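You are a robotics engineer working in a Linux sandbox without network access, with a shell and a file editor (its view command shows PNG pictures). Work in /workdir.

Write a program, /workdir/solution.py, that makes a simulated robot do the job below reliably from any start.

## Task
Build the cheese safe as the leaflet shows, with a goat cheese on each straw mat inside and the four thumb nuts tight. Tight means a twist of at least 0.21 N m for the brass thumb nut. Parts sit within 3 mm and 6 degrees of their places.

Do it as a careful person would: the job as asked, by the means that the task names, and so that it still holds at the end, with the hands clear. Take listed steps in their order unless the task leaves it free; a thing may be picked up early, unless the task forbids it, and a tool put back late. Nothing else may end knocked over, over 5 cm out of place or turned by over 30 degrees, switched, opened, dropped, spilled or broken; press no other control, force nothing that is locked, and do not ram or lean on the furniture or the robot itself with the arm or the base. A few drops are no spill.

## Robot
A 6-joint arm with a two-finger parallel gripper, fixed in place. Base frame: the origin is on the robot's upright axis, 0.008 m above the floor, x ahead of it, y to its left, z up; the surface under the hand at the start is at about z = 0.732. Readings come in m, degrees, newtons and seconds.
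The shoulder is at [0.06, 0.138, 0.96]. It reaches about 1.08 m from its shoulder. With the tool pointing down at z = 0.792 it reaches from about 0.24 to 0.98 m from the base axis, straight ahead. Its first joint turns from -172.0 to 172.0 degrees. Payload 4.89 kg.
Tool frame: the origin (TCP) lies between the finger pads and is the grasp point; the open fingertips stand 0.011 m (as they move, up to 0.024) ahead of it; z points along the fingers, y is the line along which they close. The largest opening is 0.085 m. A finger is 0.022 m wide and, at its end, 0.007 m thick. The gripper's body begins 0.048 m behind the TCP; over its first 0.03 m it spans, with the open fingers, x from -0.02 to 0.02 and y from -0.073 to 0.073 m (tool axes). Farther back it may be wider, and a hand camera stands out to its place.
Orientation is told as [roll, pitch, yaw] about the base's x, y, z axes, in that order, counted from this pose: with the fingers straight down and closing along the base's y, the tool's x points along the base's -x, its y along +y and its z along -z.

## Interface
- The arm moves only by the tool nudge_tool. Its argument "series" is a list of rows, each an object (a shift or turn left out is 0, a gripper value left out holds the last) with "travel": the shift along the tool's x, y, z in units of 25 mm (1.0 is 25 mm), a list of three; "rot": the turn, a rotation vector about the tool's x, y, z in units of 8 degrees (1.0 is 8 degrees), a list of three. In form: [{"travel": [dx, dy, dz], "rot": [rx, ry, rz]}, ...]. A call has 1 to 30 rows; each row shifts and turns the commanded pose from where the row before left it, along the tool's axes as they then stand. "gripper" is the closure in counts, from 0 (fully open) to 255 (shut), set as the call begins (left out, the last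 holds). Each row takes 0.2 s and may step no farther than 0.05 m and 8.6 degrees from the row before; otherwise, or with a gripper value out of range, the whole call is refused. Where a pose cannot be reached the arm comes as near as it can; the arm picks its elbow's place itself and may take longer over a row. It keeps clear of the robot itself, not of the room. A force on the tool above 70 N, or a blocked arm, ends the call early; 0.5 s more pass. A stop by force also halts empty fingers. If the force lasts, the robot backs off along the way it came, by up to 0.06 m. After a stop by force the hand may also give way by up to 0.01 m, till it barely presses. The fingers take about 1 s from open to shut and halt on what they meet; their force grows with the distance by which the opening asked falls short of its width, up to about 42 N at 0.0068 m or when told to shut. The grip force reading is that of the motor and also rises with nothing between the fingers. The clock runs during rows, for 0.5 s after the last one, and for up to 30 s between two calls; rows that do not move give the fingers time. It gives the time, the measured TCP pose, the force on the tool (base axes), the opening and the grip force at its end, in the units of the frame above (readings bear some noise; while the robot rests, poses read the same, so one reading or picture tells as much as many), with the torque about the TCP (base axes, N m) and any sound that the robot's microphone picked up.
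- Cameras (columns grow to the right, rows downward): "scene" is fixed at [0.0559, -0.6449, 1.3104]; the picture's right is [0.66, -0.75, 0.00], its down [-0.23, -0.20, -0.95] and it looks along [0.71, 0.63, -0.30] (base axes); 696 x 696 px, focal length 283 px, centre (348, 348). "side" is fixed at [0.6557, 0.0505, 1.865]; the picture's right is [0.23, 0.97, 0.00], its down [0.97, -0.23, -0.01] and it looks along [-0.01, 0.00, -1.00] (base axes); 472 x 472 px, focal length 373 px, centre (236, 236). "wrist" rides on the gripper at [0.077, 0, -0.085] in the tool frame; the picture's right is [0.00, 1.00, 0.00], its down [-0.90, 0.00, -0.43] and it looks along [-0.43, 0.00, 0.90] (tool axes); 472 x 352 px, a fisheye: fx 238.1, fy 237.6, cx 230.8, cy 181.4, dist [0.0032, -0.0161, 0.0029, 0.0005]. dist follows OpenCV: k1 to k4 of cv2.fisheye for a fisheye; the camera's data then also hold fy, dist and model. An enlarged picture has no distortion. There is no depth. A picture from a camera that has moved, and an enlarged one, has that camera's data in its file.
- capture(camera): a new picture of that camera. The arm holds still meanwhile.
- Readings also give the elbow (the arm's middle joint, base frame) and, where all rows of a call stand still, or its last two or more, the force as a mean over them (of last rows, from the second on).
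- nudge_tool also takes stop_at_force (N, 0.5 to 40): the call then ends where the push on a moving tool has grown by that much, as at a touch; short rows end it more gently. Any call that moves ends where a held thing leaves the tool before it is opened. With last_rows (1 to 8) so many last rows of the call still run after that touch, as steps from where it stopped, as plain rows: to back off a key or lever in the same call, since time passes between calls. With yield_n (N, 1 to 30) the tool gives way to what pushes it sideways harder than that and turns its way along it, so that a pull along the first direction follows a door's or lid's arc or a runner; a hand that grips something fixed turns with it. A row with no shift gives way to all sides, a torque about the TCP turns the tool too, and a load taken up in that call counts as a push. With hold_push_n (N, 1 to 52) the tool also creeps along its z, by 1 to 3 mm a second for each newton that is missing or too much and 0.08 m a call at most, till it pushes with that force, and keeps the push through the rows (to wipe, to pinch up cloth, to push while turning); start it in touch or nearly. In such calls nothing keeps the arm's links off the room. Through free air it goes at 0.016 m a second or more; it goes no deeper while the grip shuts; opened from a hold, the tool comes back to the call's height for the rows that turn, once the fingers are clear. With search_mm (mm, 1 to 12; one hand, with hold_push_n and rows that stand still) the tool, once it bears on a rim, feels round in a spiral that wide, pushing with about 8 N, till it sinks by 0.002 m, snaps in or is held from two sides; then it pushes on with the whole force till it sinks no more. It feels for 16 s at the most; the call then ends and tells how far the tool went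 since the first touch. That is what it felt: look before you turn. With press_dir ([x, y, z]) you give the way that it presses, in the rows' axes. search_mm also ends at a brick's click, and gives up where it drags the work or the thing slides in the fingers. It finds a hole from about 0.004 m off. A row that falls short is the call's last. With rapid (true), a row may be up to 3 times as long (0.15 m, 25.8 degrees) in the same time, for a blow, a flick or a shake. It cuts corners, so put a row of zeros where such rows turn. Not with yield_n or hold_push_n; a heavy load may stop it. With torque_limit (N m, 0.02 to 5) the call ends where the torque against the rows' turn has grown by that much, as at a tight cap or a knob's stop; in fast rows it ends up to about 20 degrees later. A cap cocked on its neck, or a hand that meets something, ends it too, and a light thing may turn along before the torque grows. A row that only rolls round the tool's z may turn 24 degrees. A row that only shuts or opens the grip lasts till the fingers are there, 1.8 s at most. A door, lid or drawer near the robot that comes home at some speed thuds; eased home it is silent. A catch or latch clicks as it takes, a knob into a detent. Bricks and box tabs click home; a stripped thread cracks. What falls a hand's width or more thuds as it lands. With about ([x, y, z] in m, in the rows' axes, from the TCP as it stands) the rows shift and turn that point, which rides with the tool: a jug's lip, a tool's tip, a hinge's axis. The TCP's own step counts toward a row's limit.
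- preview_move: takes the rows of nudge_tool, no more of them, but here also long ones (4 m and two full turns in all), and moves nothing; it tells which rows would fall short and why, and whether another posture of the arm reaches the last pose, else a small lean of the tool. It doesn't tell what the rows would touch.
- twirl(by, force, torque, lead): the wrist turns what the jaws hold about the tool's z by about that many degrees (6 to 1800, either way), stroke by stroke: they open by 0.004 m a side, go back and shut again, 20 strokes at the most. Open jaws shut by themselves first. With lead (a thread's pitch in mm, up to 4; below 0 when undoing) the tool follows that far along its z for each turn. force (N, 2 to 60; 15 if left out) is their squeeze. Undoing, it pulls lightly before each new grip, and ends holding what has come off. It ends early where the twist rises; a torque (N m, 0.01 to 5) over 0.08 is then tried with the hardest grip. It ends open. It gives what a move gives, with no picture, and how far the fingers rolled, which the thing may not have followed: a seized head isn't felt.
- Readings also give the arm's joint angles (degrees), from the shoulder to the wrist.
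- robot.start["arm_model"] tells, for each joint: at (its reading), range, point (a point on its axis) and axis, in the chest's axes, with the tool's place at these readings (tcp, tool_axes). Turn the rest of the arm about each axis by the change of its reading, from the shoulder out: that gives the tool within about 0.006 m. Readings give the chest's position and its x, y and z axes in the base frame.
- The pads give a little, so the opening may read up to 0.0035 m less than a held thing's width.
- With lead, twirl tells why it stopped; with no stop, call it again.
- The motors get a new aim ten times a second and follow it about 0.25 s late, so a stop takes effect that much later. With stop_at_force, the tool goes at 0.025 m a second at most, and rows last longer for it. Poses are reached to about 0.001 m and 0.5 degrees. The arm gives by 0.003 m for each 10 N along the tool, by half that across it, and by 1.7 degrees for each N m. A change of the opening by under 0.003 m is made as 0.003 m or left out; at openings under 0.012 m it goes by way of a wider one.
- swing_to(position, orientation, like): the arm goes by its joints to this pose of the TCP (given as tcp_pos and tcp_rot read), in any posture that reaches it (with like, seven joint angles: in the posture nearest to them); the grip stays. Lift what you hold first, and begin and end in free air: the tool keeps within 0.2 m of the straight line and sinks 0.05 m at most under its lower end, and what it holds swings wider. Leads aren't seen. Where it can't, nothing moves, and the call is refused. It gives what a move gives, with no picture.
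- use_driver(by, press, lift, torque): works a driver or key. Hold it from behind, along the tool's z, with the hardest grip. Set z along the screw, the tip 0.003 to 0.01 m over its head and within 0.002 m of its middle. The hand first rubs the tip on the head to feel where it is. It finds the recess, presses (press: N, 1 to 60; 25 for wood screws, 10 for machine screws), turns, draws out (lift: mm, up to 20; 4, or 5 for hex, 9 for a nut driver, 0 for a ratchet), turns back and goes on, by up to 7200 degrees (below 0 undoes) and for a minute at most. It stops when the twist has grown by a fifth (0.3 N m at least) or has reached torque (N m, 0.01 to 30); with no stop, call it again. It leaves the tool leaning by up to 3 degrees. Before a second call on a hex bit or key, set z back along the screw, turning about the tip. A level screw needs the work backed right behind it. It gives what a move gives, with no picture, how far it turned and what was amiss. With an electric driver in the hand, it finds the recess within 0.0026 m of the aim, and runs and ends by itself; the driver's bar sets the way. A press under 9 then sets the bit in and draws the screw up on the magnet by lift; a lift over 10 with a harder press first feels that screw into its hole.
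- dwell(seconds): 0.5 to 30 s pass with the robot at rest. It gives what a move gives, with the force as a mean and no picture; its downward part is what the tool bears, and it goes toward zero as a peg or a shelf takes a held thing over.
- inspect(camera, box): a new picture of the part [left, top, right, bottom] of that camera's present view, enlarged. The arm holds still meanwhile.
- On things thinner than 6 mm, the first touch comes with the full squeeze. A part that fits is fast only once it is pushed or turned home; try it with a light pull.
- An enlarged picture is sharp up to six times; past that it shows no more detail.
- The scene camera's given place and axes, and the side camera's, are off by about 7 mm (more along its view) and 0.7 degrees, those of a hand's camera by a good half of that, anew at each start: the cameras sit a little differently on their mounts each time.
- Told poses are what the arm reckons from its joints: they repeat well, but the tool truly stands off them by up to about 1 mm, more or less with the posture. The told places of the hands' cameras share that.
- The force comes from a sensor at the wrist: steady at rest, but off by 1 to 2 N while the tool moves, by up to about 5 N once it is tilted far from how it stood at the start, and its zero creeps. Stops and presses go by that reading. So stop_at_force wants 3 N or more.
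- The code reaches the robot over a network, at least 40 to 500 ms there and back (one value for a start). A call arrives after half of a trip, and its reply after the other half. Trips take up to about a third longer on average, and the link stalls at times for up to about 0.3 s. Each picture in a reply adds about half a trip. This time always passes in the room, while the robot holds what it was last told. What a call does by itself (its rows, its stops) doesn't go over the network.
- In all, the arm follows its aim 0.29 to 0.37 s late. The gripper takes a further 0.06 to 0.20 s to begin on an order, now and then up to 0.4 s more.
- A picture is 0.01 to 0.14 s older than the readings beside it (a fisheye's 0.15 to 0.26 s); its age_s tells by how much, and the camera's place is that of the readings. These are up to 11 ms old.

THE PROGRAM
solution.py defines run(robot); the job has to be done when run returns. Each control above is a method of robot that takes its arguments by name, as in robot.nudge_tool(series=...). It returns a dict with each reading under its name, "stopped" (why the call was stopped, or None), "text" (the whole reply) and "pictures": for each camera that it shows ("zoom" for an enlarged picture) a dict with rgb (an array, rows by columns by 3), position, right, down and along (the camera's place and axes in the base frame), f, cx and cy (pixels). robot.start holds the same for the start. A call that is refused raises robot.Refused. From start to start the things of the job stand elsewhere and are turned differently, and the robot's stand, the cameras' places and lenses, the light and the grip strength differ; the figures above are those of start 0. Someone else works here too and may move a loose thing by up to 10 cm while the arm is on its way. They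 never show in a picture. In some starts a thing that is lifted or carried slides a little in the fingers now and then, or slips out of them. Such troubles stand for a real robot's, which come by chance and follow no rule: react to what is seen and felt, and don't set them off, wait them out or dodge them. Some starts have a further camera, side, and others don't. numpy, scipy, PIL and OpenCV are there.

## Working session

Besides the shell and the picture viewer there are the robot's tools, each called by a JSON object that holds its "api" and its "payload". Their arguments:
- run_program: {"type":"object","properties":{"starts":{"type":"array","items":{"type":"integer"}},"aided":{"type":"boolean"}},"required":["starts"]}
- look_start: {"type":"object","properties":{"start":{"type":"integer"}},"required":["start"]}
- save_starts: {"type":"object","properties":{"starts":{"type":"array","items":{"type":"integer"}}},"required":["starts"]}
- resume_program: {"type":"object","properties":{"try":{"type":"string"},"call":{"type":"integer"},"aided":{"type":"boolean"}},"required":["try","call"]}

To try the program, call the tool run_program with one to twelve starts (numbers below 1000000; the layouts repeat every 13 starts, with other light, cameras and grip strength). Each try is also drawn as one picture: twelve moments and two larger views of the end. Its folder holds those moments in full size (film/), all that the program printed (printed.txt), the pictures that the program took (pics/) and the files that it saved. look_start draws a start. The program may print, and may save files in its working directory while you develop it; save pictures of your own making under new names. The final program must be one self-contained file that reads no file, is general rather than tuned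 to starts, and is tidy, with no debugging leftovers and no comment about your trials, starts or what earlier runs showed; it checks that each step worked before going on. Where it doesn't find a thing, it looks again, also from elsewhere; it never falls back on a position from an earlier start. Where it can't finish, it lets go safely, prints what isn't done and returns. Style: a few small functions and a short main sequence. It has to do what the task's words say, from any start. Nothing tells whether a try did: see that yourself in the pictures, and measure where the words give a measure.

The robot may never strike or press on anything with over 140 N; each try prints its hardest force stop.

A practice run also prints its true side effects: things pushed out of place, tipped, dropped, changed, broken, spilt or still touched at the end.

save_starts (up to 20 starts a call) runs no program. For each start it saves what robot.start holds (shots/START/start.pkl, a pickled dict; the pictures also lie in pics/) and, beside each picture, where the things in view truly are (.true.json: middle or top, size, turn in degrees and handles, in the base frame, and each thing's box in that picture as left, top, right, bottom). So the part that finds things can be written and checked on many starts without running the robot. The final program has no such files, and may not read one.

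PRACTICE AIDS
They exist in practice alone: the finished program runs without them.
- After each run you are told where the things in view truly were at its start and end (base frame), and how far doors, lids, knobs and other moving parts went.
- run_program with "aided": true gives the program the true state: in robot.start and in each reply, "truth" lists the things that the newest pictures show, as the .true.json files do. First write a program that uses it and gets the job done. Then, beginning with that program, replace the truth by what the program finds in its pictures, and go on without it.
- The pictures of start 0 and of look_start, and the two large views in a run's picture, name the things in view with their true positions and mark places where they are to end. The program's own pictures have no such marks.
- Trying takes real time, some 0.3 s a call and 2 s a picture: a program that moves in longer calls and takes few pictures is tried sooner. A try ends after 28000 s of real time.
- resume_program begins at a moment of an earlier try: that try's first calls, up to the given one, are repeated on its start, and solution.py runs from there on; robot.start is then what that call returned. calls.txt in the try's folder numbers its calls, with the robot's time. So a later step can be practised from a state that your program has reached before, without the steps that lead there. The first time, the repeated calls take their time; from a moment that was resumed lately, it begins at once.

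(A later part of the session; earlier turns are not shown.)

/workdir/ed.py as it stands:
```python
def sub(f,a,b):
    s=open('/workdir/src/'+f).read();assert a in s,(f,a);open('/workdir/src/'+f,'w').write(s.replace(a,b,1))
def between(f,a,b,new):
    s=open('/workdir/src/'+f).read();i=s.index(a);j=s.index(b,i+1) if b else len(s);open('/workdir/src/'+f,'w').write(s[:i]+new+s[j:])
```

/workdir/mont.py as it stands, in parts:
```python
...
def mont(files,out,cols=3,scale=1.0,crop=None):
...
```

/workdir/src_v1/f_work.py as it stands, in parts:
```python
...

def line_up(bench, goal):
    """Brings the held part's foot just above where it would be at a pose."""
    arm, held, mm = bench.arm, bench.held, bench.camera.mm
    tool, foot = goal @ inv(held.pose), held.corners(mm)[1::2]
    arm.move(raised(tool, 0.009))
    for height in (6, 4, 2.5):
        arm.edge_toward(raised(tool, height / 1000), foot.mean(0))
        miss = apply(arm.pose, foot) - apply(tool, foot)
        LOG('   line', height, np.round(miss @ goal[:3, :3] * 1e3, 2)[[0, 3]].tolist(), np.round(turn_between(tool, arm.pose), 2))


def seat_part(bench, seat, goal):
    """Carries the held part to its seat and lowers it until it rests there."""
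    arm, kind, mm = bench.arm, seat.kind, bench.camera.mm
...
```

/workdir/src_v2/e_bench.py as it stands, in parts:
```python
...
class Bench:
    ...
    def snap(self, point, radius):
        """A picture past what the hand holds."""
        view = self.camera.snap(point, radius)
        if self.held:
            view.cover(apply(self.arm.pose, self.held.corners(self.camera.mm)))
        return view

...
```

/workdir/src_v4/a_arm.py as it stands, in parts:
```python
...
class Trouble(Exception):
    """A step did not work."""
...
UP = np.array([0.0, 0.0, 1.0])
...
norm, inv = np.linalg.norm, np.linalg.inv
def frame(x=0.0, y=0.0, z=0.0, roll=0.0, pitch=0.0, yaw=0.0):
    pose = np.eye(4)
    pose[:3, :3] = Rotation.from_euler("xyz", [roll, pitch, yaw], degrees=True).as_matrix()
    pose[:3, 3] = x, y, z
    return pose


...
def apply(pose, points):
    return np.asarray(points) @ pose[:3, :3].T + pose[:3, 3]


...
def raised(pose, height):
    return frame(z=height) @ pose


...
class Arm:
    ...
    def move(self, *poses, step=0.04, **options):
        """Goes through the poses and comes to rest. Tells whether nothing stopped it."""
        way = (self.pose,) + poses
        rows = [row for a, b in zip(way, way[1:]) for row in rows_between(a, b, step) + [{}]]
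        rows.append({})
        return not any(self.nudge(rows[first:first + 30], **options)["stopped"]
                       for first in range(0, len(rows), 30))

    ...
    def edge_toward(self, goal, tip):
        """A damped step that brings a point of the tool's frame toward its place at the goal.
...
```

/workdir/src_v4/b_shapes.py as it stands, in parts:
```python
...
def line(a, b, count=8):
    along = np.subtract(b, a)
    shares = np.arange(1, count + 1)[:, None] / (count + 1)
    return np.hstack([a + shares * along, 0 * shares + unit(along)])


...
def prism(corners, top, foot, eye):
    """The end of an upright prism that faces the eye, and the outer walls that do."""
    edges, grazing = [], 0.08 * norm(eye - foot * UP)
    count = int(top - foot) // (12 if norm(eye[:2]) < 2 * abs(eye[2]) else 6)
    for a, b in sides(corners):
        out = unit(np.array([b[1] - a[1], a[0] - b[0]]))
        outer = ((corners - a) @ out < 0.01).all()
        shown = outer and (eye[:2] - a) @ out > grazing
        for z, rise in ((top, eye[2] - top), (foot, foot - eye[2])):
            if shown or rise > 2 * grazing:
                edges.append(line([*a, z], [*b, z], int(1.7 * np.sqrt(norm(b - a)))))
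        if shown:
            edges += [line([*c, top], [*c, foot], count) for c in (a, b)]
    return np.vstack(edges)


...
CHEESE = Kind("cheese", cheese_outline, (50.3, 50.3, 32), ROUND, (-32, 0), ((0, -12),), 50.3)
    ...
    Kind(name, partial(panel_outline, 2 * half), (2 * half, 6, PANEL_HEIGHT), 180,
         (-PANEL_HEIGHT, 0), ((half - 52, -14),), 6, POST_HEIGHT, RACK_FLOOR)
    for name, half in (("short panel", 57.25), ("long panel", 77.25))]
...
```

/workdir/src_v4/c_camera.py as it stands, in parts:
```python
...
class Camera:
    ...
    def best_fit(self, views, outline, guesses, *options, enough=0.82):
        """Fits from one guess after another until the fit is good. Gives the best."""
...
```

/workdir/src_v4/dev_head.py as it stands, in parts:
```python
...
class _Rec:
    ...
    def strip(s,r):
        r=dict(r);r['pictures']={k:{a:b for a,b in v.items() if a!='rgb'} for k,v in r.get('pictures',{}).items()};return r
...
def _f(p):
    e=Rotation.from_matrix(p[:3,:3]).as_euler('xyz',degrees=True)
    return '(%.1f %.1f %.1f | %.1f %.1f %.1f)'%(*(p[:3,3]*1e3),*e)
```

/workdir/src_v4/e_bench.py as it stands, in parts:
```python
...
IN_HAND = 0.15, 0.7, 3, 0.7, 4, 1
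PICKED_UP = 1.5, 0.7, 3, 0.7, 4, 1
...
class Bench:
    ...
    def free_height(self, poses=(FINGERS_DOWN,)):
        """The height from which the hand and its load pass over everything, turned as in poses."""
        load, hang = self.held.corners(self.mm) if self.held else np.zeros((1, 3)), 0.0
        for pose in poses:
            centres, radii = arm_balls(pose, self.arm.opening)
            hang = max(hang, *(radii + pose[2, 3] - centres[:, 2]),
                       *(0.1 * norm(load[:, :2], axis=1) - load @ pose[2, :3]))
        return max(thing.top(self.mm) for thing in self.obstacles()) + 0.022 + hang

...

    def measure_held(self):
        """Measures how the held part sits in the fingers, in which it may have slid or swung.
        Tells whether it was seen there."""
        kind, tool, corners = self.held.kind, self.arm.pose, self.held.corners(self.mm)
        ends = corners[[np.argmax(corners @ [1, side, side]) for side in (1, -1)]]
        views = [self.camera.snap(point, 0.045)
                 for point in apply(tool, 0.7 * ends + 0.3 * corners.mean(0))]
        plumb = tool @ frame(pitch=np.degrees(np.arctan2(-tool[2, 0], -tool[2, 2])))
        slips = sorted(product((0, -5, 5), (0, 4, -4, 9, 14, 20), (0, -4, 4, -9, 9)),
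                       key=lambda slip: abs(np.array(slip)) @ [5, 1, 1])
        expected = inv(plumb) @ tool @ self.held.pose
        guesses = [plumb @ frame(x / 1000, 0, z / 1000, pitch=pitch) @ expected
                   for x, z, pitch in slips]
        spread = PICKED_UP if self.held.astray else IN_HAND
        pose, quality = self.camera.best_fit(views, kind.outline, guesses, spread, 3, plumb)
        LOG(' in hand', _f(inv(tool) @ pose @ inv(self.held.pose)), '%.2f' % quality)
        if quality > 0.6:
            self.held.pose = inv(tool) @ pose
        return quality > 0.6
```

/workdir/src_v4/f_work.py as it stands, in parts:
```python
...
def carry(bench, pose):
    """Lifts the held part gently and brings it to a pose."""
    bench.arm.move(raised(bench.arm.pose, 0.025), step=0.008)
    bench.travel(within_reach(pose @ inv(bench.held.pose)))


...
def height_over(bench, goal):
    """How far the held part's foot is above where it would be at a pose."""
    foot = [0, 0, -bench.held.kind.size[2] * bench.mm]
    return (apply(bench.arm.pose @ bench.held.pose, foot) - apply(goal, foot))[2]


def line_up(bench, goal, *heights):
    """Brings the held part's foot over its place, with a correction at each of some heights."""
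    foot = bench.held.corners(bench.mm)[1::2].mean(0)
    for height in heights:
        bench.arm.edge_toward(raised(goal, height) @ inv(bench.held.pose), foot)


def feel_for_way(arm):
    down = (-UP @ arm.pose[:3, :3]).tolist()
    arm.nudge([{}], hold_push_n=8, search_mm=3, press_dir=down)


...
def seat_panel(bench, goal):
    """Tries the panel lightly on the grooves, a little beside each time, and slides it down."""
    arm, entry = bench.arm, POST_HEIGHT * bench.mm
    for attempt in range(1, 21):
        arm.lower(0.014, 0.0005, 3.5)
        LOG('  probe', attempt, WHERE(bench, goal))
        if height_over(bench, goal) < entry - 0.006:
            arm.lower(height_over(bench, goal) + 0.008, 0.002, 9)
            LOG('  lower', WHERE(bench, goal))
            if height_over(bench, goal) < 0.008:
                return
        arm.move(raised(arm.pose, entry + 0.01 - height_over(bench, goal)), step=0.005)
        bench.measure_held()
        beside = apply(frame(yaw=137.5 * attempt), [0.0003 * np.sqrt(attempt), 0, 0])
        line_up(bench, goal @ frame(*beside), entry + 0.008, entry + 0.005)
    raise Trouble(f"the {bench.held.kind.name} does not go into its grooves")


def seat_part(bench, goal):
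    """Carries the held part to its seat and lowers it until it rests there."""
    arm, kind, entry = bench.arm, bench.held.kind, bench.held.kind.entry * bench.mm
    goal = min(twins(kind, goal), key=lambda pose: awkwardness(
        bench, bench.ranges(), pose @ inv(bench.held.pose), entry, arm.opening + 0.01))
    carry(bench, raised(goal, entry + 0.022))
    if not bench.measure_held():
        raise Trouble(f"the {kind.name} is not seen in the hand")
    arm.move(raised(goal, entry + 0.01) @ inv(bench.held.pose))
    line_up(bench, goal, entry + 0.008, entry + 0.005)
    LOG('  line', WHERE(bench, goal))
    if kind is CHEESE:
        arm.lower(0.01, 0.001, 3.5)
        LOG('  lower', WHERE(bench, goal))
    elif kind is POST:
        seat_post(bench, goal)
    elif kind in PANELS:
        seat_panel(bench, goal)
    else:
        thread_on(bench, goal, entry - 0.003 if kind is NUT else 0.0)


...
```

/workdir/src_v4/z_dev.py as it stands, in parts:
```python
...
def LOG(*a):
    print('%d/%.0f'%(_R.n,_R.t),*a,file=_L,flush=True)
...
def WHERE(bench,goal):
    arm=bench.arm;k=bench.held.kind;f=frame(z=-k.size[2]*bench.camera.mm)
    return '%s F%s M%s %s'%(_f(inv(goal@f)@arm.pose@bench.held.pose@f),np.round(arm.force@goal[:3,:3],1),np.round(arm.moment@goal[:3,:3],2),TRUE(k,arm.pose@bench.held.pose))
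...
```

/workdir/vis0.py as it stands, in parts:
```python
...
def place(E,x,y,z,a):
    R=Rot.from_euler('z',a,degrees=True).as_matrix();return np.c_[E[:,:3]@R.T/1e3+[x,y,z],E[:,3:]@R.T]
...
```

View /workdir/runs/034_start211/film.png

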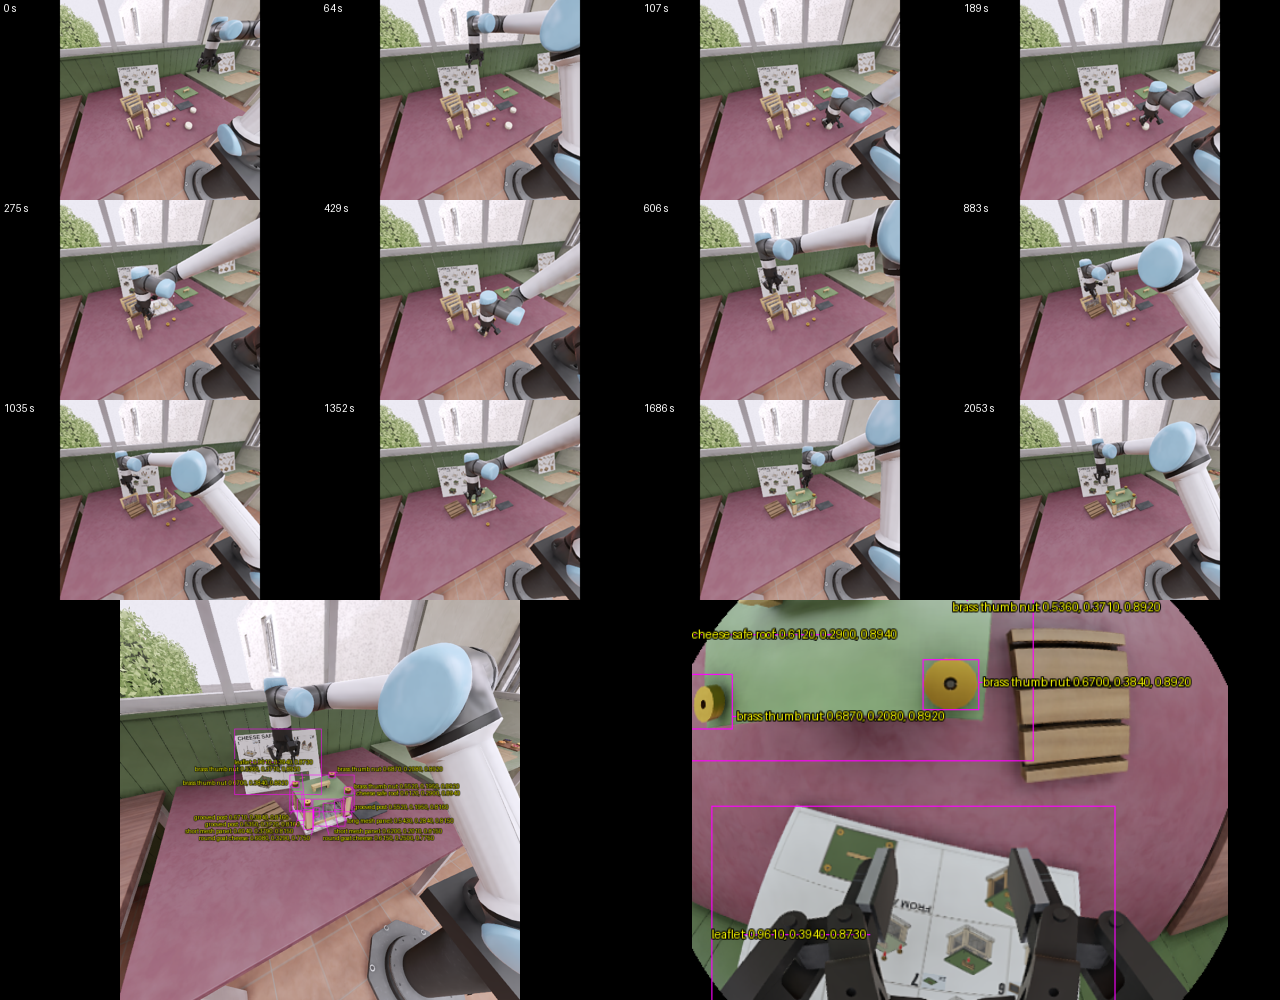

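```bash
cd /workdir && python3 rec.py '034_start206' 310 331 -v | cut -c1-200; python3 rec.py '034_start206' 608 662 -v | cut -c1-160; python3 rec.py '034_start209' 355 385 -v | cut -c1-160;  python3 rec.py '034_start204' 50 100 -v | cut -c1-160
```

```text
== 034_start206
311 sight rod (0.7 -0.4 0.3|0.0 -0.0 -0.0) 1.00 
311 track (743 90 752|0.3 0.1 86)
313 sight post (-0.8 -0.8 0.6|-0.0 -0.0 0.0) 0.88 
315 sight post (-0.6 -0.6 -0.4|-0.0 -0.0 -0.4) 0.95 
315 grooves 0.06 -0.71 -0.03 span 151.35
317 plan 7 (930 258 852|180 5.0 -95) (-27 0.0 1.1|180 -5.0 180) 6 False
321 take long panel (933 285 852|0.3 0.1 85) (0.0 -1.1 -0.8|0.3 0.1 -0.1) 0.88 0.99 
323 down True (-0.6 0.4 0.1|-0.1 -0.1 0.1) [-0.2 0.1 0.9]
324 shut 0.0059 0.0062 32.5 [-0.6 0. 1.3]
328 in hand (8.6 -0.0 17.4|-1.2 8.6 -0.1) 0.86
331 line (-0.6 0.8 118|0.2 0.4 0.2) F[2.5 1.5 6.6] 
== 034_start206
610 sight thumb nut (0.3 0.5 -0.8|-0.0 -0.0 0.0) 1.00 
610 fill thumb nut 13
612 sight rod (0.4 -0.1 0.3|-0.0 0.0 -0.0) 1.00 
612 track (743 91 752|0.3 0.1 86)
614 plan 23 (665 -235 763|180 0.0 90) (-0.0 0.0 12.8|180 0.0 180) 26 False
618 take thumb nut (665 -235 750|-0.0 -0.0 0.0) (-0.1 0.0 -0.5|-0.0 -0.0 0.0) 0.50 0.00 
618 TROUBLE the thumb nut is not as it seemed thumb nut (666 -235 804|180 0.1 90)
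620 fill thumb nut 13
622 sight rod (-0.2 0.2 0.5|-0.0 0.0 -0.0) 1.00 
622 track (742 90 752|0.3 0.1 86)
624 plan 28 (701 269 763|-180 0.0 -150) (-0.0 0.0 12.8|180 0.0 180) 26 False
628 take thumb nut (701 269 751|-0.1 -0.0 -13.9) (0.2 -0.3 0.8|-0.1 -0.0 -13.9) 0.81 0.95 
630 down True (-0.4 0.4 -0.0|-0.1 -0.2 0.1) [-0.7 0.6 0.9]
631 shut 0.0264 0.0261 34.0 [-0.6 0.5 0.8]
635 in hand (-0.8 -0.8 1.4|-0.0 0.1 -0.0) 0.91
638 line (-0.0 0.4 15.2|0.3 -0.1 0.1) F[-1. 1. 0.3] 
639 [nudge_tool] STOP ['stopped in row 8: force']
639 lower (-0.1 0.1 7.1|0.2 -0.1 0.1) F[-0.8 0.6 0.7] 
640 twirl 0.3 ['fingers rolled: 1060.0', 'strokes: 7'] (804 -0.6 912|179 -0.3 16.1) 
641 twirl 0.3 ['fingers rolled: 900.0', 'strokes: 6'] (804 -0.8 909|180 0.1 16.1) 
642 twirl 0.3 ['fingers rolled: 541.0', 'strokes: 6', 'stopped: the twist at the wrist rose to the torque asked for'] (805 -0.8 908|-180 0.3 -176) 
646 sight thumb nut (0.1 -0.6 -0.1|-0.0 -0.0 0.0) 1.00 
646 fill thumb nut 14
648 sight rod (0.4 -0.3 0.5|-0.0 0.0 -0.0) 1.00 
648 track (743 91 752|0.3 0.1 86)
652 plan 22 (742 -248 763|180 0.0 150) (-0.0 0.0 12.8|180 0.0 180) 26 False
656 take thumb nut (742 -248 750|0.0 0.0 0.0) (0.1 0.1 -0.1|0.0 0.0 0.0) 1.00 1.00 
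658 down True (-0.0 -0.2 -0.5|0.3 -0.2 0.0) [-1.3 1. 0.9]
659 shut 0.0267 0.0261 34.2 [-1. 0.9 0.9]
661 [nudge_tool] STOP ['heard: thud', 'stopped in row 6: the held thing left the tool']
661 TROUBLE a part slipped out of the fingers thumb nut (742 -248 960|-180 0.3 150)
== 034_start209
358 sight roof (-0.3 -0.9 -0.6|0.0 0.1 0.1) 0.92 
358 fill thumb nut 11
360 sight rod (0.1 0.1 0.5|0.0 -0.0 -0.0) 1.00 
360 track (677 97 761|-0.1 0.0 77)
362 plan 23 (448 100 773|180 0.0 -180) (-0.0 0.0 12.8|180 0.0 180) 26 False
366 take thumb nut (448 100 760|0.0 0.0 0.0) (0.1 -0.1 -0.0|0.0 0.0 0.0) 1.00 1.00 
368 down True (-0.9 -0.0 0.3|-0.2 -0.0 0.0) [ 0.5 -1.4 -0.1]
369 shut 0.0 0.0256 29.0 [ 0.7 -1.4 0.2]
369 TROUBLE the fingers missed the thumb nut thumb nut (449 100 772|180 0.0 180)
371 fill thumb nut 11
373 sight rod (-0.1 -0.1 0.7|-0.0 -0.0 -0.0) 0.99 
373 track (677 97 761|-0.1 0.0 77)
375 plan 23 (478 373 773|180 -0.0 -150) (-0.0 0.0 12.8|180 0.0 180) 26 False
379 take thumb nut (478 373 761|-0.0 0.0 0.0) (0.1 -0.1 0.3|-0.0 0.0 0.0) 1.00 1.00 
381 down True (-0.5 -0.2 -0.7|-0.1 0.0 -0.3) [ 0.1 -1. 0.1]
382 shut 0.0256 0.0256 37.6 [ 0.4 -0.9 0.2]
== 034_start204
50 line (0.4 -0.2 4.9|0.3 0.0 0.4) F[ 0. -0.6 -0.5] 
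51 [nudge_tool] STOP ['stopped in row 9: force']
51 lower (0.4 -0.2 -0.9|0.3 0.0 0.4) F[ 0.1 -0.1 0.5] 
55 sight cheese (-0.1 -0.3 -0.3|-0.0 -0.0 0.3) 1.00 
55 fill cheese 1
57 sight rod (-0.1 -0.1 -0.4|0.0 0.0 0.0) 1.00 
59 sight rod (-0.0 0.2 -0.8|-0.0 0.0 0.0) 1.00 
59 track (614 253 757|-0.1 0.1 89)
61 plan 11 (480 89 773|-180 -0.0 154) (-0.0 0.0 -1.9|180 0.0 180) 50 False
65 take cheese (481 89 775|-0.0 -0.0 12.7) (0.9 -0.1 0.6|-0.0 -0.0 8.3) 0.57 0.55 
65 TROUBLE the cheese is not as it seemed cheese (480 89 814|180 -0.2 155)
67 fill cheese 1
69 sight rod (-0.1 0.0 -0.3|-0.0 0.0 0.0) 1.00 
71 sight rod (0.2 -0.1 -0.9|-0.0 0.0 0.0) 1.00 
71 track (614 253 757|-0.1 0.1 90)
79 examine cheese (478 89 774|-1.2 -12.8 4.3) 1.00 
79 plan 21 (479 89 772|180 7.9 179) (1.0 -0.0 -1.8|-180 5.0 -180) 50 False
84 down True (-0.2 0.5 0.5|-0.2 0.2 -0.1) [-0.4 -0.4 0.5]
85 shut 0.0493 0.0498 4.2 [-0.4 0. 0.7]
89 in hand (1.2 -0.7 -0.9|-0.5 -2.3 0.1) 0.88
92 line (-0.1 -0.7 4.7|0.2 0.2 0.2) F[-0.3 0.4 -0.1] 
93 [nudge_tool] STOP ['stopped in row 10: force']
93 lower (-0.3 -0.4 -0.9|0.3 0.2 0.2) F[0.3 0.2 0.2] 
97 sight cheese (-0.0 -0.6 -0.2|-0.0 0.0 -0.3) 0.97 
97 fill post 2
99 sight rod (-0.1 -0.4 -0.7|-0.0 0.0 0.0) 1.00 
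```

```bash
cd /workdir && grep -h 'in hand' runs/034_*/dev.txt | python3 -c "
import sys,re,numpy as np
A=[[float(x) for x in re.findall(r'-?\d+\.\d+',l.split('in hand')[1])] for l in sys.stdin]
A=np.array(A);print(len(A));
for a in A:
    if a[6]<0.85 or abs(a[:3]).max()>3 or abs(a[3:5]).max()>3: print(a)
" | head -70; grep -h 'twirl' runs/034_*/dev.txt | sed 's/.*twirl //; s/(.*//' | sed -E 's/[0-9]+(\.[0-9]+)? (degrees|strokes)/N \2/g' | cut -c1-230 | sort | uniq -c | sort -rn | head -20
```

```text
214
[-0.09 -0.27  0.05 -0.1   0.19 -0.34  0.84]
[-0.1  -0.29 -1.04  0.38 -0.26  0.03  0.84]
[-0.07 -0.05  1.35  0.26  1.57 -0.25  0.83]
[ 0.12 -0.63  0.   -0.64 -1.65  0.22  0.82]
[-0.4  -0.15 -0.26 -0.   -0.14 -0.24  0.83]
[-0.43  0.07 -1.03  0.14  2.76 -0.34  0.84]
[-0.2  -0.56  1.6   0.19 -0.08  0.32  0.83]
[ 0.72 -0.8  -1.9  -0.03  0.63 -0.48  0.82]
[ 0.09 -0.25 -1.38 -0.04 -0.92  0.21  0.84]
[ 0.07  0.57 -4.97  0.24  1.23 -0.33  0.85]
[ 0.04  0.56 -3.01  0.04  0.08 -0.31  0.83]
[ 0.46 -0.33 -0.05 -0.22 -1.81  0.07  0.84]
[ 0.24 -0.31 12.73 -0.15  1.22 -0.1   0.82]
[ 0.12 -0.14  0.31 -0.34 -2.12  0.34  0.83]
[0.22 0.11 1.16 0.4  0.44 0.08 0.84]
[-0.08  0.01  1.22 -0.43  1.66 -0.14  0.82]
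[ 0.27  0.23 16.06 -1.15  1.73 -0.24  0.93]
[-0.34 -0.31  0.16  0.06  0.09 -0.2   0.82]
[ 0.24 -0.46 19.06  0.55  1.41 -0.25  0.82]
[ 8.58 -0.04 17.36 -1.25  8.56 -0.13  0.86]
[-5.230e+00  1.000e-02 -1.090e+00  2.800e-01  1.274e+01 -5.000e-02
  8.800e-01]
[-1.18 -0.15 -4.48 -0.39  1.16  0.02  0.88]
[-0.12 -0.1   0.42 -0.31  3.04 -0.    0.96]
[ 0.35 -0.02  2.09 -0.04  6.45 -0.06  0.91]
[ -9.19   0.22 -20.96   0.3   10.5   -0.05   0.65]
[-0.  0.  0.  0.  0.  0.  0.]
[ 4.07 -0.11 -4.71 -0.35 11.38  0.96  0.15]
[-0. -0.  0.  0.  0. -0.  0.]
[ 0.  0. -0. -0.  0. -0.  0.]
[-0. -0. -0.  0.  0. -0.  0.]
[-0.75 -0.16 -6.3  -0.44 12.46  0.82  0.15]
[-0.99 -0.08  1.21  0.14  0.35  0.05  0.81]
[-0.66 -0.52  3.71 -0.13 -0.84 -0.22  0.91]
[ 0.07 -0.12  0.12 -0.18 -1.12 -0.27  0.83]
[ 1.63 -0.31  0.21 -0.57 -2.39 -0.02  0.82]
[-0.23 -0.77  3.66  0.19  3.18 -0.12  0.82]
[-0.32 -0.43  3.41  0.05 -0.94  0.05  0.9 ]
[-0.21 -0.11  4.33  0.02  0.37  0.07  0.93]
[ 0.02 -0.49  0.39 -0.21 -1.64 -0.1   0.84]
     44 0.3 ['fingers rolled: 900.0', 'strokes: 6'] 
     19 0.3 ['fingers rolled: 1040.0', 'strokes: 7'] 
     10 0.3 ['fingers rolled: 1060.0', 'strokes: 7'] 
      7 0.29 ['fingers rolled: 0.0', 'strokes: 2', 'stopped: the twist at the wrist rose to the torque asked for'] 
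      6 0.3 ['fingers rolled: 1050.0', 'strokes: 7'] 
      6 0.3 ['fingers rolled: 1030.0', 'strokes: 7'] 
      4 0.3 ['fingers rolled: 720.0', 'strokes: 6'] 
      3 0.3 ['fingers rolled: 1020.0', 'strokes: 7'] 
      3 0.27 ['fingers rolled: 0.0', 'strokes: 2', 'stopped: the twist at the wrist rose to the torque asked for'] 
      2 0.3 ['fingers rolled: 81.0', 'strokes: 3', 'stopped: the twist at the wrist rose to the torque asked for'] 
      2 0.3 ['fingers rolled: 641.0', 'strokes: 6', 'stopped: the twist at the wrist rose to the torque asked for'] 
      2 0.3 ['fingers rolled: 616.0', 'strokes: 6', 'stopped: the twist at the wrist rose to the torque asked for'] 
      2 0.3 ['fingers rolled: 563.0', 'strokes: 6', 'stopped: the twist at the wrist rose to the torque asked for'] 
      2 0.3 ['fingers rolled: 17.0', 'strokes: 2', 'stopped: the twist at the wrist rose to the torque asked for'] 
      2 0.3 ['fingers rolled: 128.0', 'strokes: 3', 'stopped: the twist at the wrist rose to the torque asked for'] 
      1 0.3 ['fingers rolled: 859.0', 'strokes: 7', 'stopped: the twist at the wrist rose to the torque asked for'] 
      1 0.3 ['fingers rolled: 721.0', 'strokes: 7'] 
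      1 0.3 ['fingers rolled: 711.0', 'strokes: 6'] 
      1 0.3 ['fingers rolled: 646.0', 'strokes: 6'] 
      1 0.3 ['fingers rolled: 644.0', 'strokes: 6'] 
```

```bash
cd /workdir && for f in runs/034_*/dev.txt; do python3 - $f <<'E'
import sys,re,numpy as np
f=sys.argv[1];last=''
for l in open(f):
    if ' fill ' in l: last=l.strip()
    if ' shut ' in l: sh=l.strip()
    if 'in hand' in l:
        a=np.array([float(x) for x in re.findall(r'-?\d+\.\d+',l.split('in hand')[1])])
        if (abs(a[:3]).max()>3 or abs(a[3:5]).max()>3) and not ('206' in f and 333<int(l.split('/')[0])<460): print(f[9:17],last,'|',sh[:34],'|',l.strip())
E
done; grep -h 'twirl' runs/034_start205/dev.txt | cut -c1-170
```

```text
start203 270/562 fill long panel 8 | 288/596  shut 0.0057 0.0057 27.7 [ | 292/603  in hand (0.07 0.57 -4.97 | 0.24 1.23 -0.33) 0.85
start203 303/634 fill long panel 9 | 320/664  shut 0.0057 0.0057 27.5 [ | 324/670  in hand (0.04 0.56 -3.01 | 0.04 0.08 -0.31) 0.83
start204 321/716 fill long panel 9 | 338/750  shut 0.006 0.0059 19.1 [- | 342/757  in hand (0.24 -0.31 12.73 | -0.15 1.22 -0.10) 0.82
start206 80/188 fill post 2 | 93/213  shut 0.0267 0.0267 33.4 [  | 97/220  in hand (0.27 0.23 16.06 | -1.15 1.73 -0.24) 0.93
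start206 205/488 fill short panel 6 | 222/518  shut 0.0059 0.0062 32.8 [ | 226/526  in hand (0.24 -0.46 19.06 | 0.55 1.41 -0.25) 0.82
start206 307/722 fill long panel 9 | 324/757  shut 0.0059 0.0062 32.5 [ | 328/763  in hand (8.58 -0.04 17.36 | -1.25 8.56 -0.13) 0.86
start206 730/2185 fill thumb nut 14 | 746/2221  shut 0.026 0.0261 33.6 [ | 750/2228  in hand (-0.66 -0.52 3.71 | -0.13 -0.84 -0.22) 0.91
start207 335/740 fill long panel 9 | 353/778  shut 0.0059 0.0061 34.8 [ | 357/787  in hand (-0.23 -0.77 3.66 | 0.19 3.18 -0.12) 0.82
start207 398/878 fill thumb nut 11 | 409/899  shut 0.0255 0.0257 36.6 [ | 413/906  in hand (-0.32 -0.43 3.41 | 0.05 -0.94 0.05) 0.90
start208 371/810 fill roof 10 | 388/840  shut 0.0128 0.0126 31.9 [ | 392/847  in hand (-0.21 -0.11 4.33 | 0.02 0.37 0.07) 0.93
397/924  twirl 0.3 ['fingers rolled: 1040.0', 'strokes: 7'] (671.40 339.10 903.90 | -179.90 0.40 48.30) 
398/987  twirl 0.3 ['fingers rolled: 900.0', 'strokes: 6'] (671.70 339.00 902.60 | -179.50 0.10 48.40) 
399/1052  twirl 0.3 ['fingers rolled: 495.0', 'strokes: 7'] (671.80 340.20 901.70 | -180.00 -0.30 92.70) 
400/1132  twirl 0.29 ['fingers rolled: 781.0', 'strokes: 9'] (671.80 340.00 901.30 | -179.80 0.40 -88.50) 
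401/1161  twirl 0.27 ['fingers rolled: 238.0', 'strokes: 4', 'stopped: the twist at the wrist rose to the torque asked for'] (672.00 339.60 900.90 | 179.90 -0.30 -152.30)
425/1262  twirl 0.3 ['fingers rolled: 1060.0', 'strokes: 7'] (696.10 182.00 904.10 | -179.30 0.40 28.40) 
426/1324  twirl 0.3 ['fingers rolled: 900.0', 'strokes: 6'] (696.30 182.10 902.40 | -179.60 0.20 28.20) 
427/1389  twirl 0.3 ['fingers rolled: 469.0', 'strokes: 7'] (695.70 182.30 901.50 | 179.90 -0.80 99.00) 
428/1460  twirl 0.29 ['fingers rolled: 725.0', 'strokes: 7'] (695.90 182.40 900.00 | 180.00 -1.40 92.90) 
429/1520  twirl 0.27 ['fingers rolled: 429.0', 'strokes: 7', 'stopped: the twist at the wrist rose to the torque asked for'] (694.90 181.90 897.50 | 179.40 0.10 -162.30) 
453/1622  twirl 0.3 ['fingers rolled: 1060.0', 'strokes: 7'] (815.30 200.00 903.60 | -179.80 -0.80 28.70) 
454/1683  twirl 0.3 ['fingers rolled: 900.0', 'strokes: 6'] (815.60 200.30 902.20 | 179.50 -0.50 29.10) 
455/1751  twirl 0.3 ['fingers rolled: 711.0', 'strokes: 6'] (815.90 200.40 902.10 | 179.90 0.20 39.80) 
456/1816  twirl 0.29 ['fingers rolled: 561.0', 'strokes: 7'] (815.60 200.00 902.10 | -179.90 -0.20 -101.10) 
457/1906  twirl 0.27 ['fingers rolled: 863.0', 'strokes: 10'] (815.60 200.00 900.50 | -180.00 -0.10 167.20) 
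458/1918  twirl 0.26 ['fingers rolled: 0.0', 'strokes: 2', 'stopped: the twist at the wrist rose to the torque asked for'] (815.60 200.00 900.50 | 180.00 -0.10 162.50) 
482/2022  twirl 0.3 ['fingers rolled: 1040.0', 'strokes: 7'] (792.30 357.30 905.80 | -179.60 -0.40 48.40) 
483/2091  twirl 0.3 ['fingers rolled: 859.0', 'strokes: 7', 'stopped: the twist at the wrist rose to the torque asked for'] (792.30 357.70 903.40 | 179.80 -1.20 71.00) 
```

```bash
cd /workdir && cat t_ex.py | head -40; cat mont.py; cd runs/034_start206 && ls | grep -E 'z3(2|3|4)' | tr '\n' ' '; cd ../..; python3 mont.py pics/m.png 4 0.45 runs/034_start206/z{327,328,334,335,341,342,516,517}.jpg
```

```text
# usage: t_ex.py run:n crop scale  -> overlays of the final examine fit
exec(open('off.py').read());load_src('a_arm','b_shapes','c_camera','d_spot')
from mont import mont
h,k=int(sys.argv[1]),float(sys.argv[2]);ims=[]
for a in sys.argv[3:]:
    r,sel=a.split(':');run='runs/'+r;calls,FS=fits(run)
    for n in sel.split(','):
        L=[F for F in FS if 'views' in F and F['n']==int(n)];F=L[-1]
        print(r,n,sorted({('%.2f'%f['out'][1],int(np.degrees(np.arccos(f['out'][0][2,2])))) for f in L},reverse=True)[:8])
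        for v in views_of(run,calls,F):
            im=overlay(v,outline_of(F),F['out'][0],F['mm'],k);H,W=im.shape[:2];im=im[max(0,H//2-h):H//2+h,max(0,W//2-h):W//2+h].copy()
            cv2.putText(im,'%s %d %.2f'%(r[4:],v.n,F['out'][1]),(4,16),0,.5,(0,255,255),1);ims.append(im)
mont(ims[:24],'pics/m.png',4,1)
import sys
from PIL import Image
def mont(files,out,cols=3,scale=1.0,crop=None):
    ims=[Image.open(f).convert('RGB') if isinstance(f,str) else Image.fromarray(f) for f in files]
    if crop: ims=[i.crop(crop) for i in ims]
    ims=[i.resize((int(i.width*scale),int(i.height*scale)),Image.LANCZOS) for i in ims]
    w=max(i.width for i in ims);h=max(i.height for i in ims)
    rows=(len(ims)+cols-1)//cols
    M=Image.new('RGB',(w*cols,h*rows))
    for k,i in enumerate(ims): M.paste(i,((k%cols)*w,(k//cols)*h))
    M.save(out)
if __name__=='__main__':
    mont(sys.argv[4:],sys.argv[1],int(sys.argv[2]),float(sys.argv[3]))
z321.jpg z327.jpg z328.jpg z334.jpg z335.jpg z341.jpg z342.jpg z347.jpg z348.jpg 
```

View /workdir/pics/m.png

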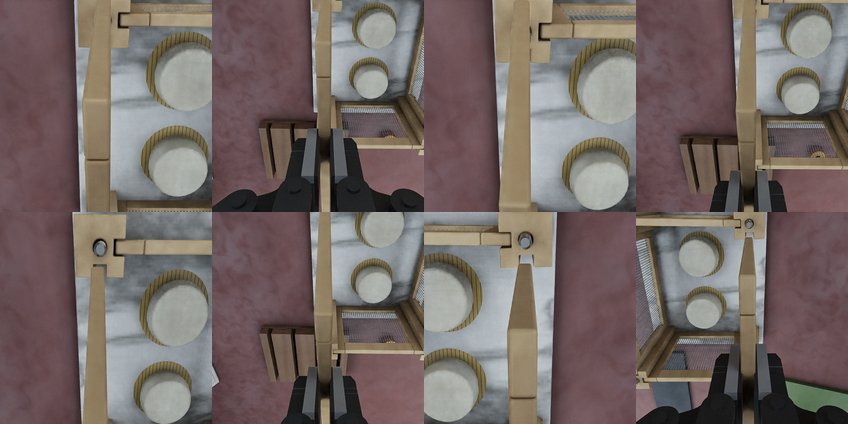

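```bash
cd /workdir && grep -E 'sight post|take post' runs/034_start211/dev.txt | head -8 | cut -c1-120; cat off.py | head -50; python3 - <<'E'
import re
from mont import mont
N=[int(l.split('/')[0]) for l in open('/workdir/runs/034_start211/dev.txt') if 'sight post' in l][:4]
M=[int(l.split('/')[0]) for l in open('/workdir/runs/034_start211/dev.txt') if 'take post' in l][:4]
import os
F=['/workdir/runs/034_start211/z%03d.jpg'%n for n in N+M+[175,177,179,181]]
mont([f for f in F if os.path.exists(f)],'/workdir/pics/m.png',4,0.7)
E
```

```text
128/275  take post (427.75 453.81 854.42 | -0.02 0.02 27.78) (-0.19 -0.09 0.28 | -0.02 0.02 0.06) 0.95 0.95 
148/320  sight post (-0.35 -0.30 -0.32 | 0.00 -0.00 -0.26) 0.86 
158/338  take post (383.98 519.08 854.40 | -0.01 -0.04 -170.43) (0.22 0.06 0.36 | -0.01 -0.04 0.23) 0.97 1.00 
266/592  sight post (-0.09 -0.48 -0.10 | 0.00 -0.01 0.03) 0.97 
276/610  take post (515.44 444.31 854.23 | -0.06 0.02 -59.19) (0.06 -0.41 0.08 | -0.06 0.02 -0.04) 1.00 1.00 
296/657  sight post (-0.47 -0.37 -0.41 | -0.00 -0.00 0.10) 0.91 
306/674  take post (463.31 565.10 854.04 | -0.05 0.02 101.52) (-0.56 -0.11 -0.07 | -0.05 0.02 -0.12) 0.76 1.00 
326/719  sight post (-0.28 -0.25 -0.37 | -0.00 -0.00 0.32) 0.97 
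import warnings;warnings.simplefilter("ignore")
import pickle,glob,json,sys,time
from PIL import Image
def load_src(*names):
    g={}
    exec(compile(''.join(open('/workdir/src/%s.py'%n).read() for n in names),'sol','exec'),globals())
def zooms(run):
    log=pickle.load(open(run+'/log.pkl','rb'));files=sorted(glob.glob(run+'/pics/*_zoom.png'),key=lambda f:int(f.split('/')[-1].split('_')[0]));out=[];k=0
    for n,(name,kw,r) in enumerate(log):
        if 'tcp_pos' in r: tool=frame(*r['tcp_pos'],*r['tcp_rot'])@FINGERS_DOWN;op=r['grip_width']
        if name=='inspect':
            p=dict(r['pictures']['zoom']);p['rgb']=np.array(Image.open(files[k]).convert('RGB'));k+=1
            out.append((p,tool,op))
    return out
def truth(s): return json.load(open('/workdir/shots/%d/pics/000_side.true.json'%(s%13)))['things']
def _f(p):
    e=Rotation.from_matrix(p[:3,:3]).as_euler('xyz',degrees=True)
    return '(%.1f %.1f %.1f | %.1f %.1f %.1f)'%(*(p[:3,3]*1e3),*e)
TN={'cheese':'round goat cheese','post':'grooved post','short panel':'short mesh panel','long panel':'long mesh panel','roof':'cheese safe roof','thumb nut':'brass thumb nut','base':'cheese safe base'}
def fits(run):
    log=pickle.load(open(run+'/log.pkl','rb'));calls=[e for e in log if e[0]!='fit']
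    return calls,[e[1] for e in log if e[0]=='fit']
def views_of(run,calls,F):
    V=[]
    for n,clear,tool,op in F['views']:
        p=dict(calls[n][2]['pictures']['zoom']);p['rgb']=np.array(Image.open(run+'/z%03d.jpg'%n).convert('RGB'))
        v=View(p,F['mount'],tool,op);v.clear=np.unpackbits(clear)[:v.clear.size].reshape(v.clear.shape);v.n=n;V.append(v)
    return V
def outline_of(F):
    o=F['outline'];return globals()[o] if isinstance(o,str) else partial(globals()[o[0]],*o[1])
def cam_of(F):
    cam=Camera.__new__(Camera);cam.mm=F['mm'];cam.mount=F['mount'];return cam
def overlay(v,outline,pose,mm,k=1,label=''):
    e=outline(apply(inv(pose),v.pose[:3,3])/mm);P=apply(pose,e[:,:3]*mm);px=v.project(P)
    w=max(2,.0005*v.focal/gap(v.pose,pose));f,nr,st=v.edges_near(P,e[:,3:]@pose[:3,:3].T,w);ok=(abs(((px-f)*nr).sum(1))<.6*w)&(st>3.5);seen=v.shows(P)
    im=cv2.resize(v.rgb.astype(np.uint8),None,fx=k,fy=k,interpolation=cv2.INTER_CUBIC)
    for p,o,s in zip(px,ok,seen):
        if abs(p).max()<2000: cv2.circle(im,tuple(int(x) for x in np.rint(((p+.5)*k-.5)*16)),20,(0,0,255) if not s else (0,255,0) if o else (255,0,0),-1,cv2.LINE_AA,4)
    cv2.putText(im,'%d %s'%(v.n,label),(4,16),0,.55,(0,255,255),2)
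    return im
def bench_of(S):
    K={k.name:k for k in globals().values() if isinstance(k,Kind)};b=Bench.__new__(Bench);b.camera=cam_of(S);b.base=S['base']
    for a in('loose','laid_out','awkward'): setattr(b,a,[Part(K[n],p,s) for n,p,s in S[a]])
    b.done=[SEATS[i] for i in S['done']];b.failed_grips=S['failed'];b.held=None;return b
```

View /workdir/pics/m.png

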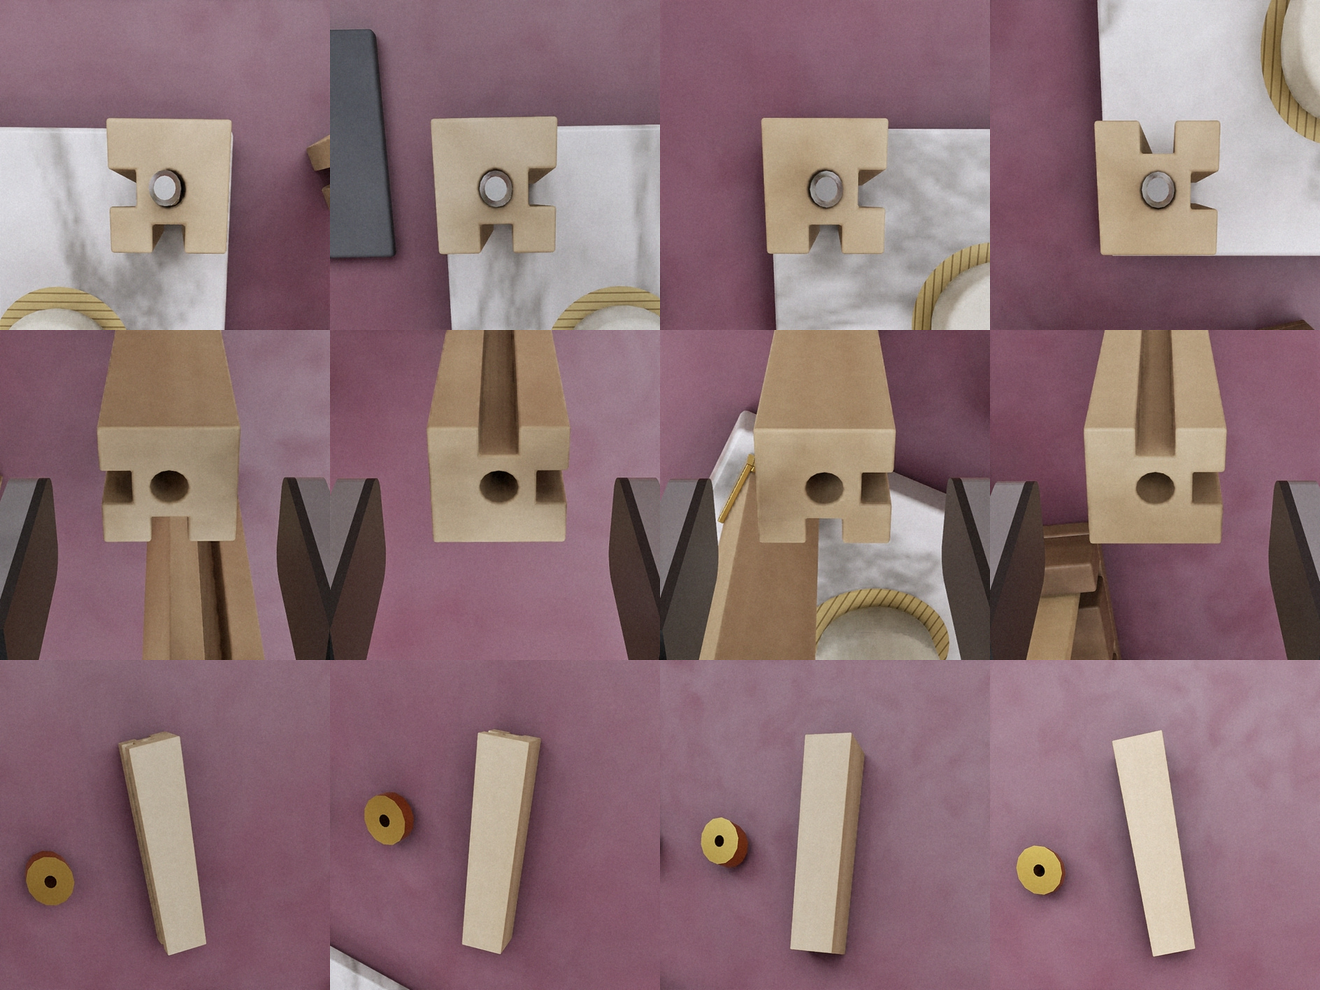

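```bash
cd /workdir && python3 - <<'E'
from ed import *
sub('b_shapes.py','''            edges += [line([*c, top], [*c, foot], count) for c in (a, b)]
    return np.vstack(edges)
''','''            edges += [line([*c, top], [*c, foot], count) for c in (a, b)]
    return np.vstack(edges or [line(top * UP, foot * UP)])
''')
sub('b_shapes.py','((half - 52, -14),)','((half - 52, -19),)')
between('e_bench.py','    def measure_held(self):','        return quality > 0.6\n','''    def sight_held(self):
        """Measures the held part, which may have slid along the pads or swung between them."""
        kind, tool, corners = self.held.kind, self.arm.pose, self.held.corners(self.mm)
        ends = corners[[np.argmax(corners @ [1, side, side]) for side in (1, -1)]]
        views = [self.camera.snap(point, 0.045)
                 for point in apply(tool, 0.7 * ends + 0.3 * corners.mean(0))]
        plumb = tool @ frame(pitch=np.degrees(np.arctan2(-tool[2, 0], -tool[2, 2])))
        slips = sorted(product((0, -5, 5), (0, 4, -4, 9, 14, 20), (0, -4, 4, -9, 9, -16, 16)),
                       key=lambda slip: abs(np.array(slip)) @ [5, 1, 1])
        expected = inv(plumb) @ tool @ self.held.pose
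        guesses = [plumb @ frame(x / 1000, 0, z / 1000, pitch=pitch) @ expected
                   for x, z, pitch in slips]
        spread = PICKED_UP if self.held.astray else IN_HAND
        pose, quality = self.camera.best_fit(views, kind.outline, guesses, spread, 3, plumb)
        LOG(' in hand', _f(inv(tool) @ pose @ inv(self.held.pose)), '%.2f' % quality)
        return inv(tool) @ pose, quality

    def measure_held(self):
        """Looks at the held part until its pose in the hand is sure. Tells whether it was seen."""
        for _ in range(4):
            before, (pose, quality) = self.held.corners(self.mm), self.sight_held()
            if quality < 0.6:
                return False
            self.held.pose = pose
            if abs(self.held.corners(self.mm) - before).max() < 0.006:
                break
        return True
''')
E
cat ed.py; tail -35 src/e_bench.py
```

```text
def sub(f,a,b):
    s=open('/workdir/src/'+f).read();assert a in s,(f,a);open('/workdir/src/'+f,'w').write(s.replace(a,b,1))
def between(f,a,b,new):
    s=open('/workdir/src/'+f).read();i=s.index(a);j=s.index(b,i+1) if b else len(s);open('/workdir/src/'+f,'w').write(s[:i]+new+s[j:])
        pose, quality = self.camera.best_fit(views, kind.outline, guesses, SLID, 6)
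        LOG(' seek base', _f(pose), quality)
        if quality > 0.65:
            self.base = pose @ frame(z=-top * self.mm)

    def sight_held(self):
        """Measures the held part, which may have slid along the pads or swung between them."""
        kind, tool, corners = self.held.kind, self.arm.pose, self.held.corners(self.mm)
        ends = corners[[np.argmax(corners @ [1, side, side]) for side in (1, -1)]]
        views = [self.camera.snap(point, 0.045)
                 for point in apply(tool, 0.7 * ends + 0.3 * corners.mean(0))]
        plumb = tool @ frame(pitch=np.degrees(np.arctan2(-tool[2, 0], -tool[2, 2])))
        slips = sorted(product((0, -5, 5), (0, 4, -4, 9, 14, 20), (0, -4, 4, -9, 9, -16, 16)),
                       key=lambda slip: abs(np.array(slip)) @ [5, 1, 1])
        expected = inv(plumb) @ tool @ self.held.pose
        guesses = [plumb @ frame(x / 1000, 0, z / 1000, pitch=pitch) @ expected
                   for x, z, pitch in slips]
        spread = PICKED_UP if self.held.astray else IN_HAND
        pose, quality = self.camera.best_fit(views, kind.outline, guesses, spread, 3, plumb)
        LOG(' in hand', _f(inv(tool) @ pose @ inv(self.held.pose)), '%.2f' % quality)
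        return inv(tool) @ pose, quality

    def measure_held(self):
        """Looks at the held part until its pose in the hand is sure. Tells whether it was seen."""
        for _ in range(4):
            before, (pose, quality) = self.held.corners(self.mm), self.sight_held()
            if quality < 0.6:
                return False
            self.held.pose = pose
            if abs(self.held.corners(self.mm) - before).max() < 0.006:
                break
        return True
        return quality > 0.6
```

```bash
cd /workdir && python3 - <<'E'
from ed import *
sub('e_bench.py','''        return True
        return quality > 0.6
''','''        return True
''')
sub('e_bench.py','+ 0.022 + hang','+ 0.028 + hang')
between('f_work.py','def line_up(','def feel_for_way','''def line_up(bench, goal):
    """Measures the held part, and brings its foot just over the way into its place."""
    arm, held, entry = bench.arm, bench.held, bench.held.kind.entry * bench.mm
    if not bench.measure_held():
        raise Trouble(f"the {held.kind.name} is not seen in the hand")
    arm.move(raised(goal, entry + 0.01) @ inv(held.pose))
    foot = held.corners(bench.mm)[1::2].mean(0)
    for height in (0.008, 0.005):
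        arm.edge_toward(raised(goal, entry + height) @ inv(held.pose), foot)
    LOG('  line', WHERE(bench, goal))


''')
sub('f_work.py','''        arm.move(raised(arm.pose, entry + 0.01 - height_over(bench, goal)), step=0.005)
        bench.measure_held()
        beside = apply(frame(yaw=137.5 * attempt), [0.0003 * np.sqrt(attempt), 0, 0])
        line_up(bench, goal @ frame(*beside), entry + 0.008, entry + 0.005)
''','''        arm.move(raised(arm.pose, entry + 0.015 - height_over(bench, goal)), step=0.005)
        beside = apply(frame(yaw=137.5 * attempt), [0.0003 * np.sqrt(attempt), 0, 0])
        line_up(bench, goal @ frame(*beside))
''')
sub('f_work.py','range(1, 21)','range(1, 16)')
between('f_work.py','    carry(bench, raised(goal, entry + 0.022))','    if kind is CHEESE:','''    carry(bench, raised(goal, entry + 0.033))
    line_up(bench, goal)
''')
E
grep -h ' probe ' runs/034_*/dev.txt | awk '{print $3}' | sort -n | uniq -c | tr '\n' ' '; echo; grep -c ' search ' runs/034_*/dev.txt | cut -d: -f2 | tr '\n' ' '; echo; grep -c '  in (' runs/034_*/dev.txt | cut -d: -f2| tr '\n' ' '; echo;  grep -h 'nudge_tool' runs/034_*/dev.txt | grep -v ': force' | sed -E 's/^[0-9/]+ +//; s/[0-9.]+/N/g' | cut -c1-200 | sort | uniq -c | sort -rn | head
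```

```text
     49 1      10 2       2 3       2 4       1 5       1 6       1 7       1 8       1 9       1 10       1 11       1 12       1 13       1 14       1 15       1 16       1 17       1 18       1 19       1 20 
3 1 2 4 2 2 4 3 3 1 2 1 
4 4 4 4 7 5 6 4 4 4 4 4 
      8 [nudge_tool]  ['the tool went since the first touch: [N, N, -N]']
      7 [nudge_tool]  ['the tool went since the first touch: [N, -N, -N]']
      6 [nudge_tool] STOP ['stopped in row N: the held thing left the tool; the commanded pose is now the measured one']
      6 [nudge_tool] STOP ['heard: thud', 'stopped in row N: the held thing left the tool; the commanded pose is now the measured one']
      6 [nudge_tool]  ['the tool went since the first touch: [-N, -N, -N]']
      5 [nudge_tool]  ['the tool went since the first touch: [-N, N, -N]']
      1 [nudge_tool] STOP ['the tool went since the first touch: [N, N, -N]', 'stopped in row N: it sank and bears again, or is held from two sides; the commanded pose is now the measured one']
      1     return selfNnote(selfNrobotNnudge_tool(series=rows, **options))
```

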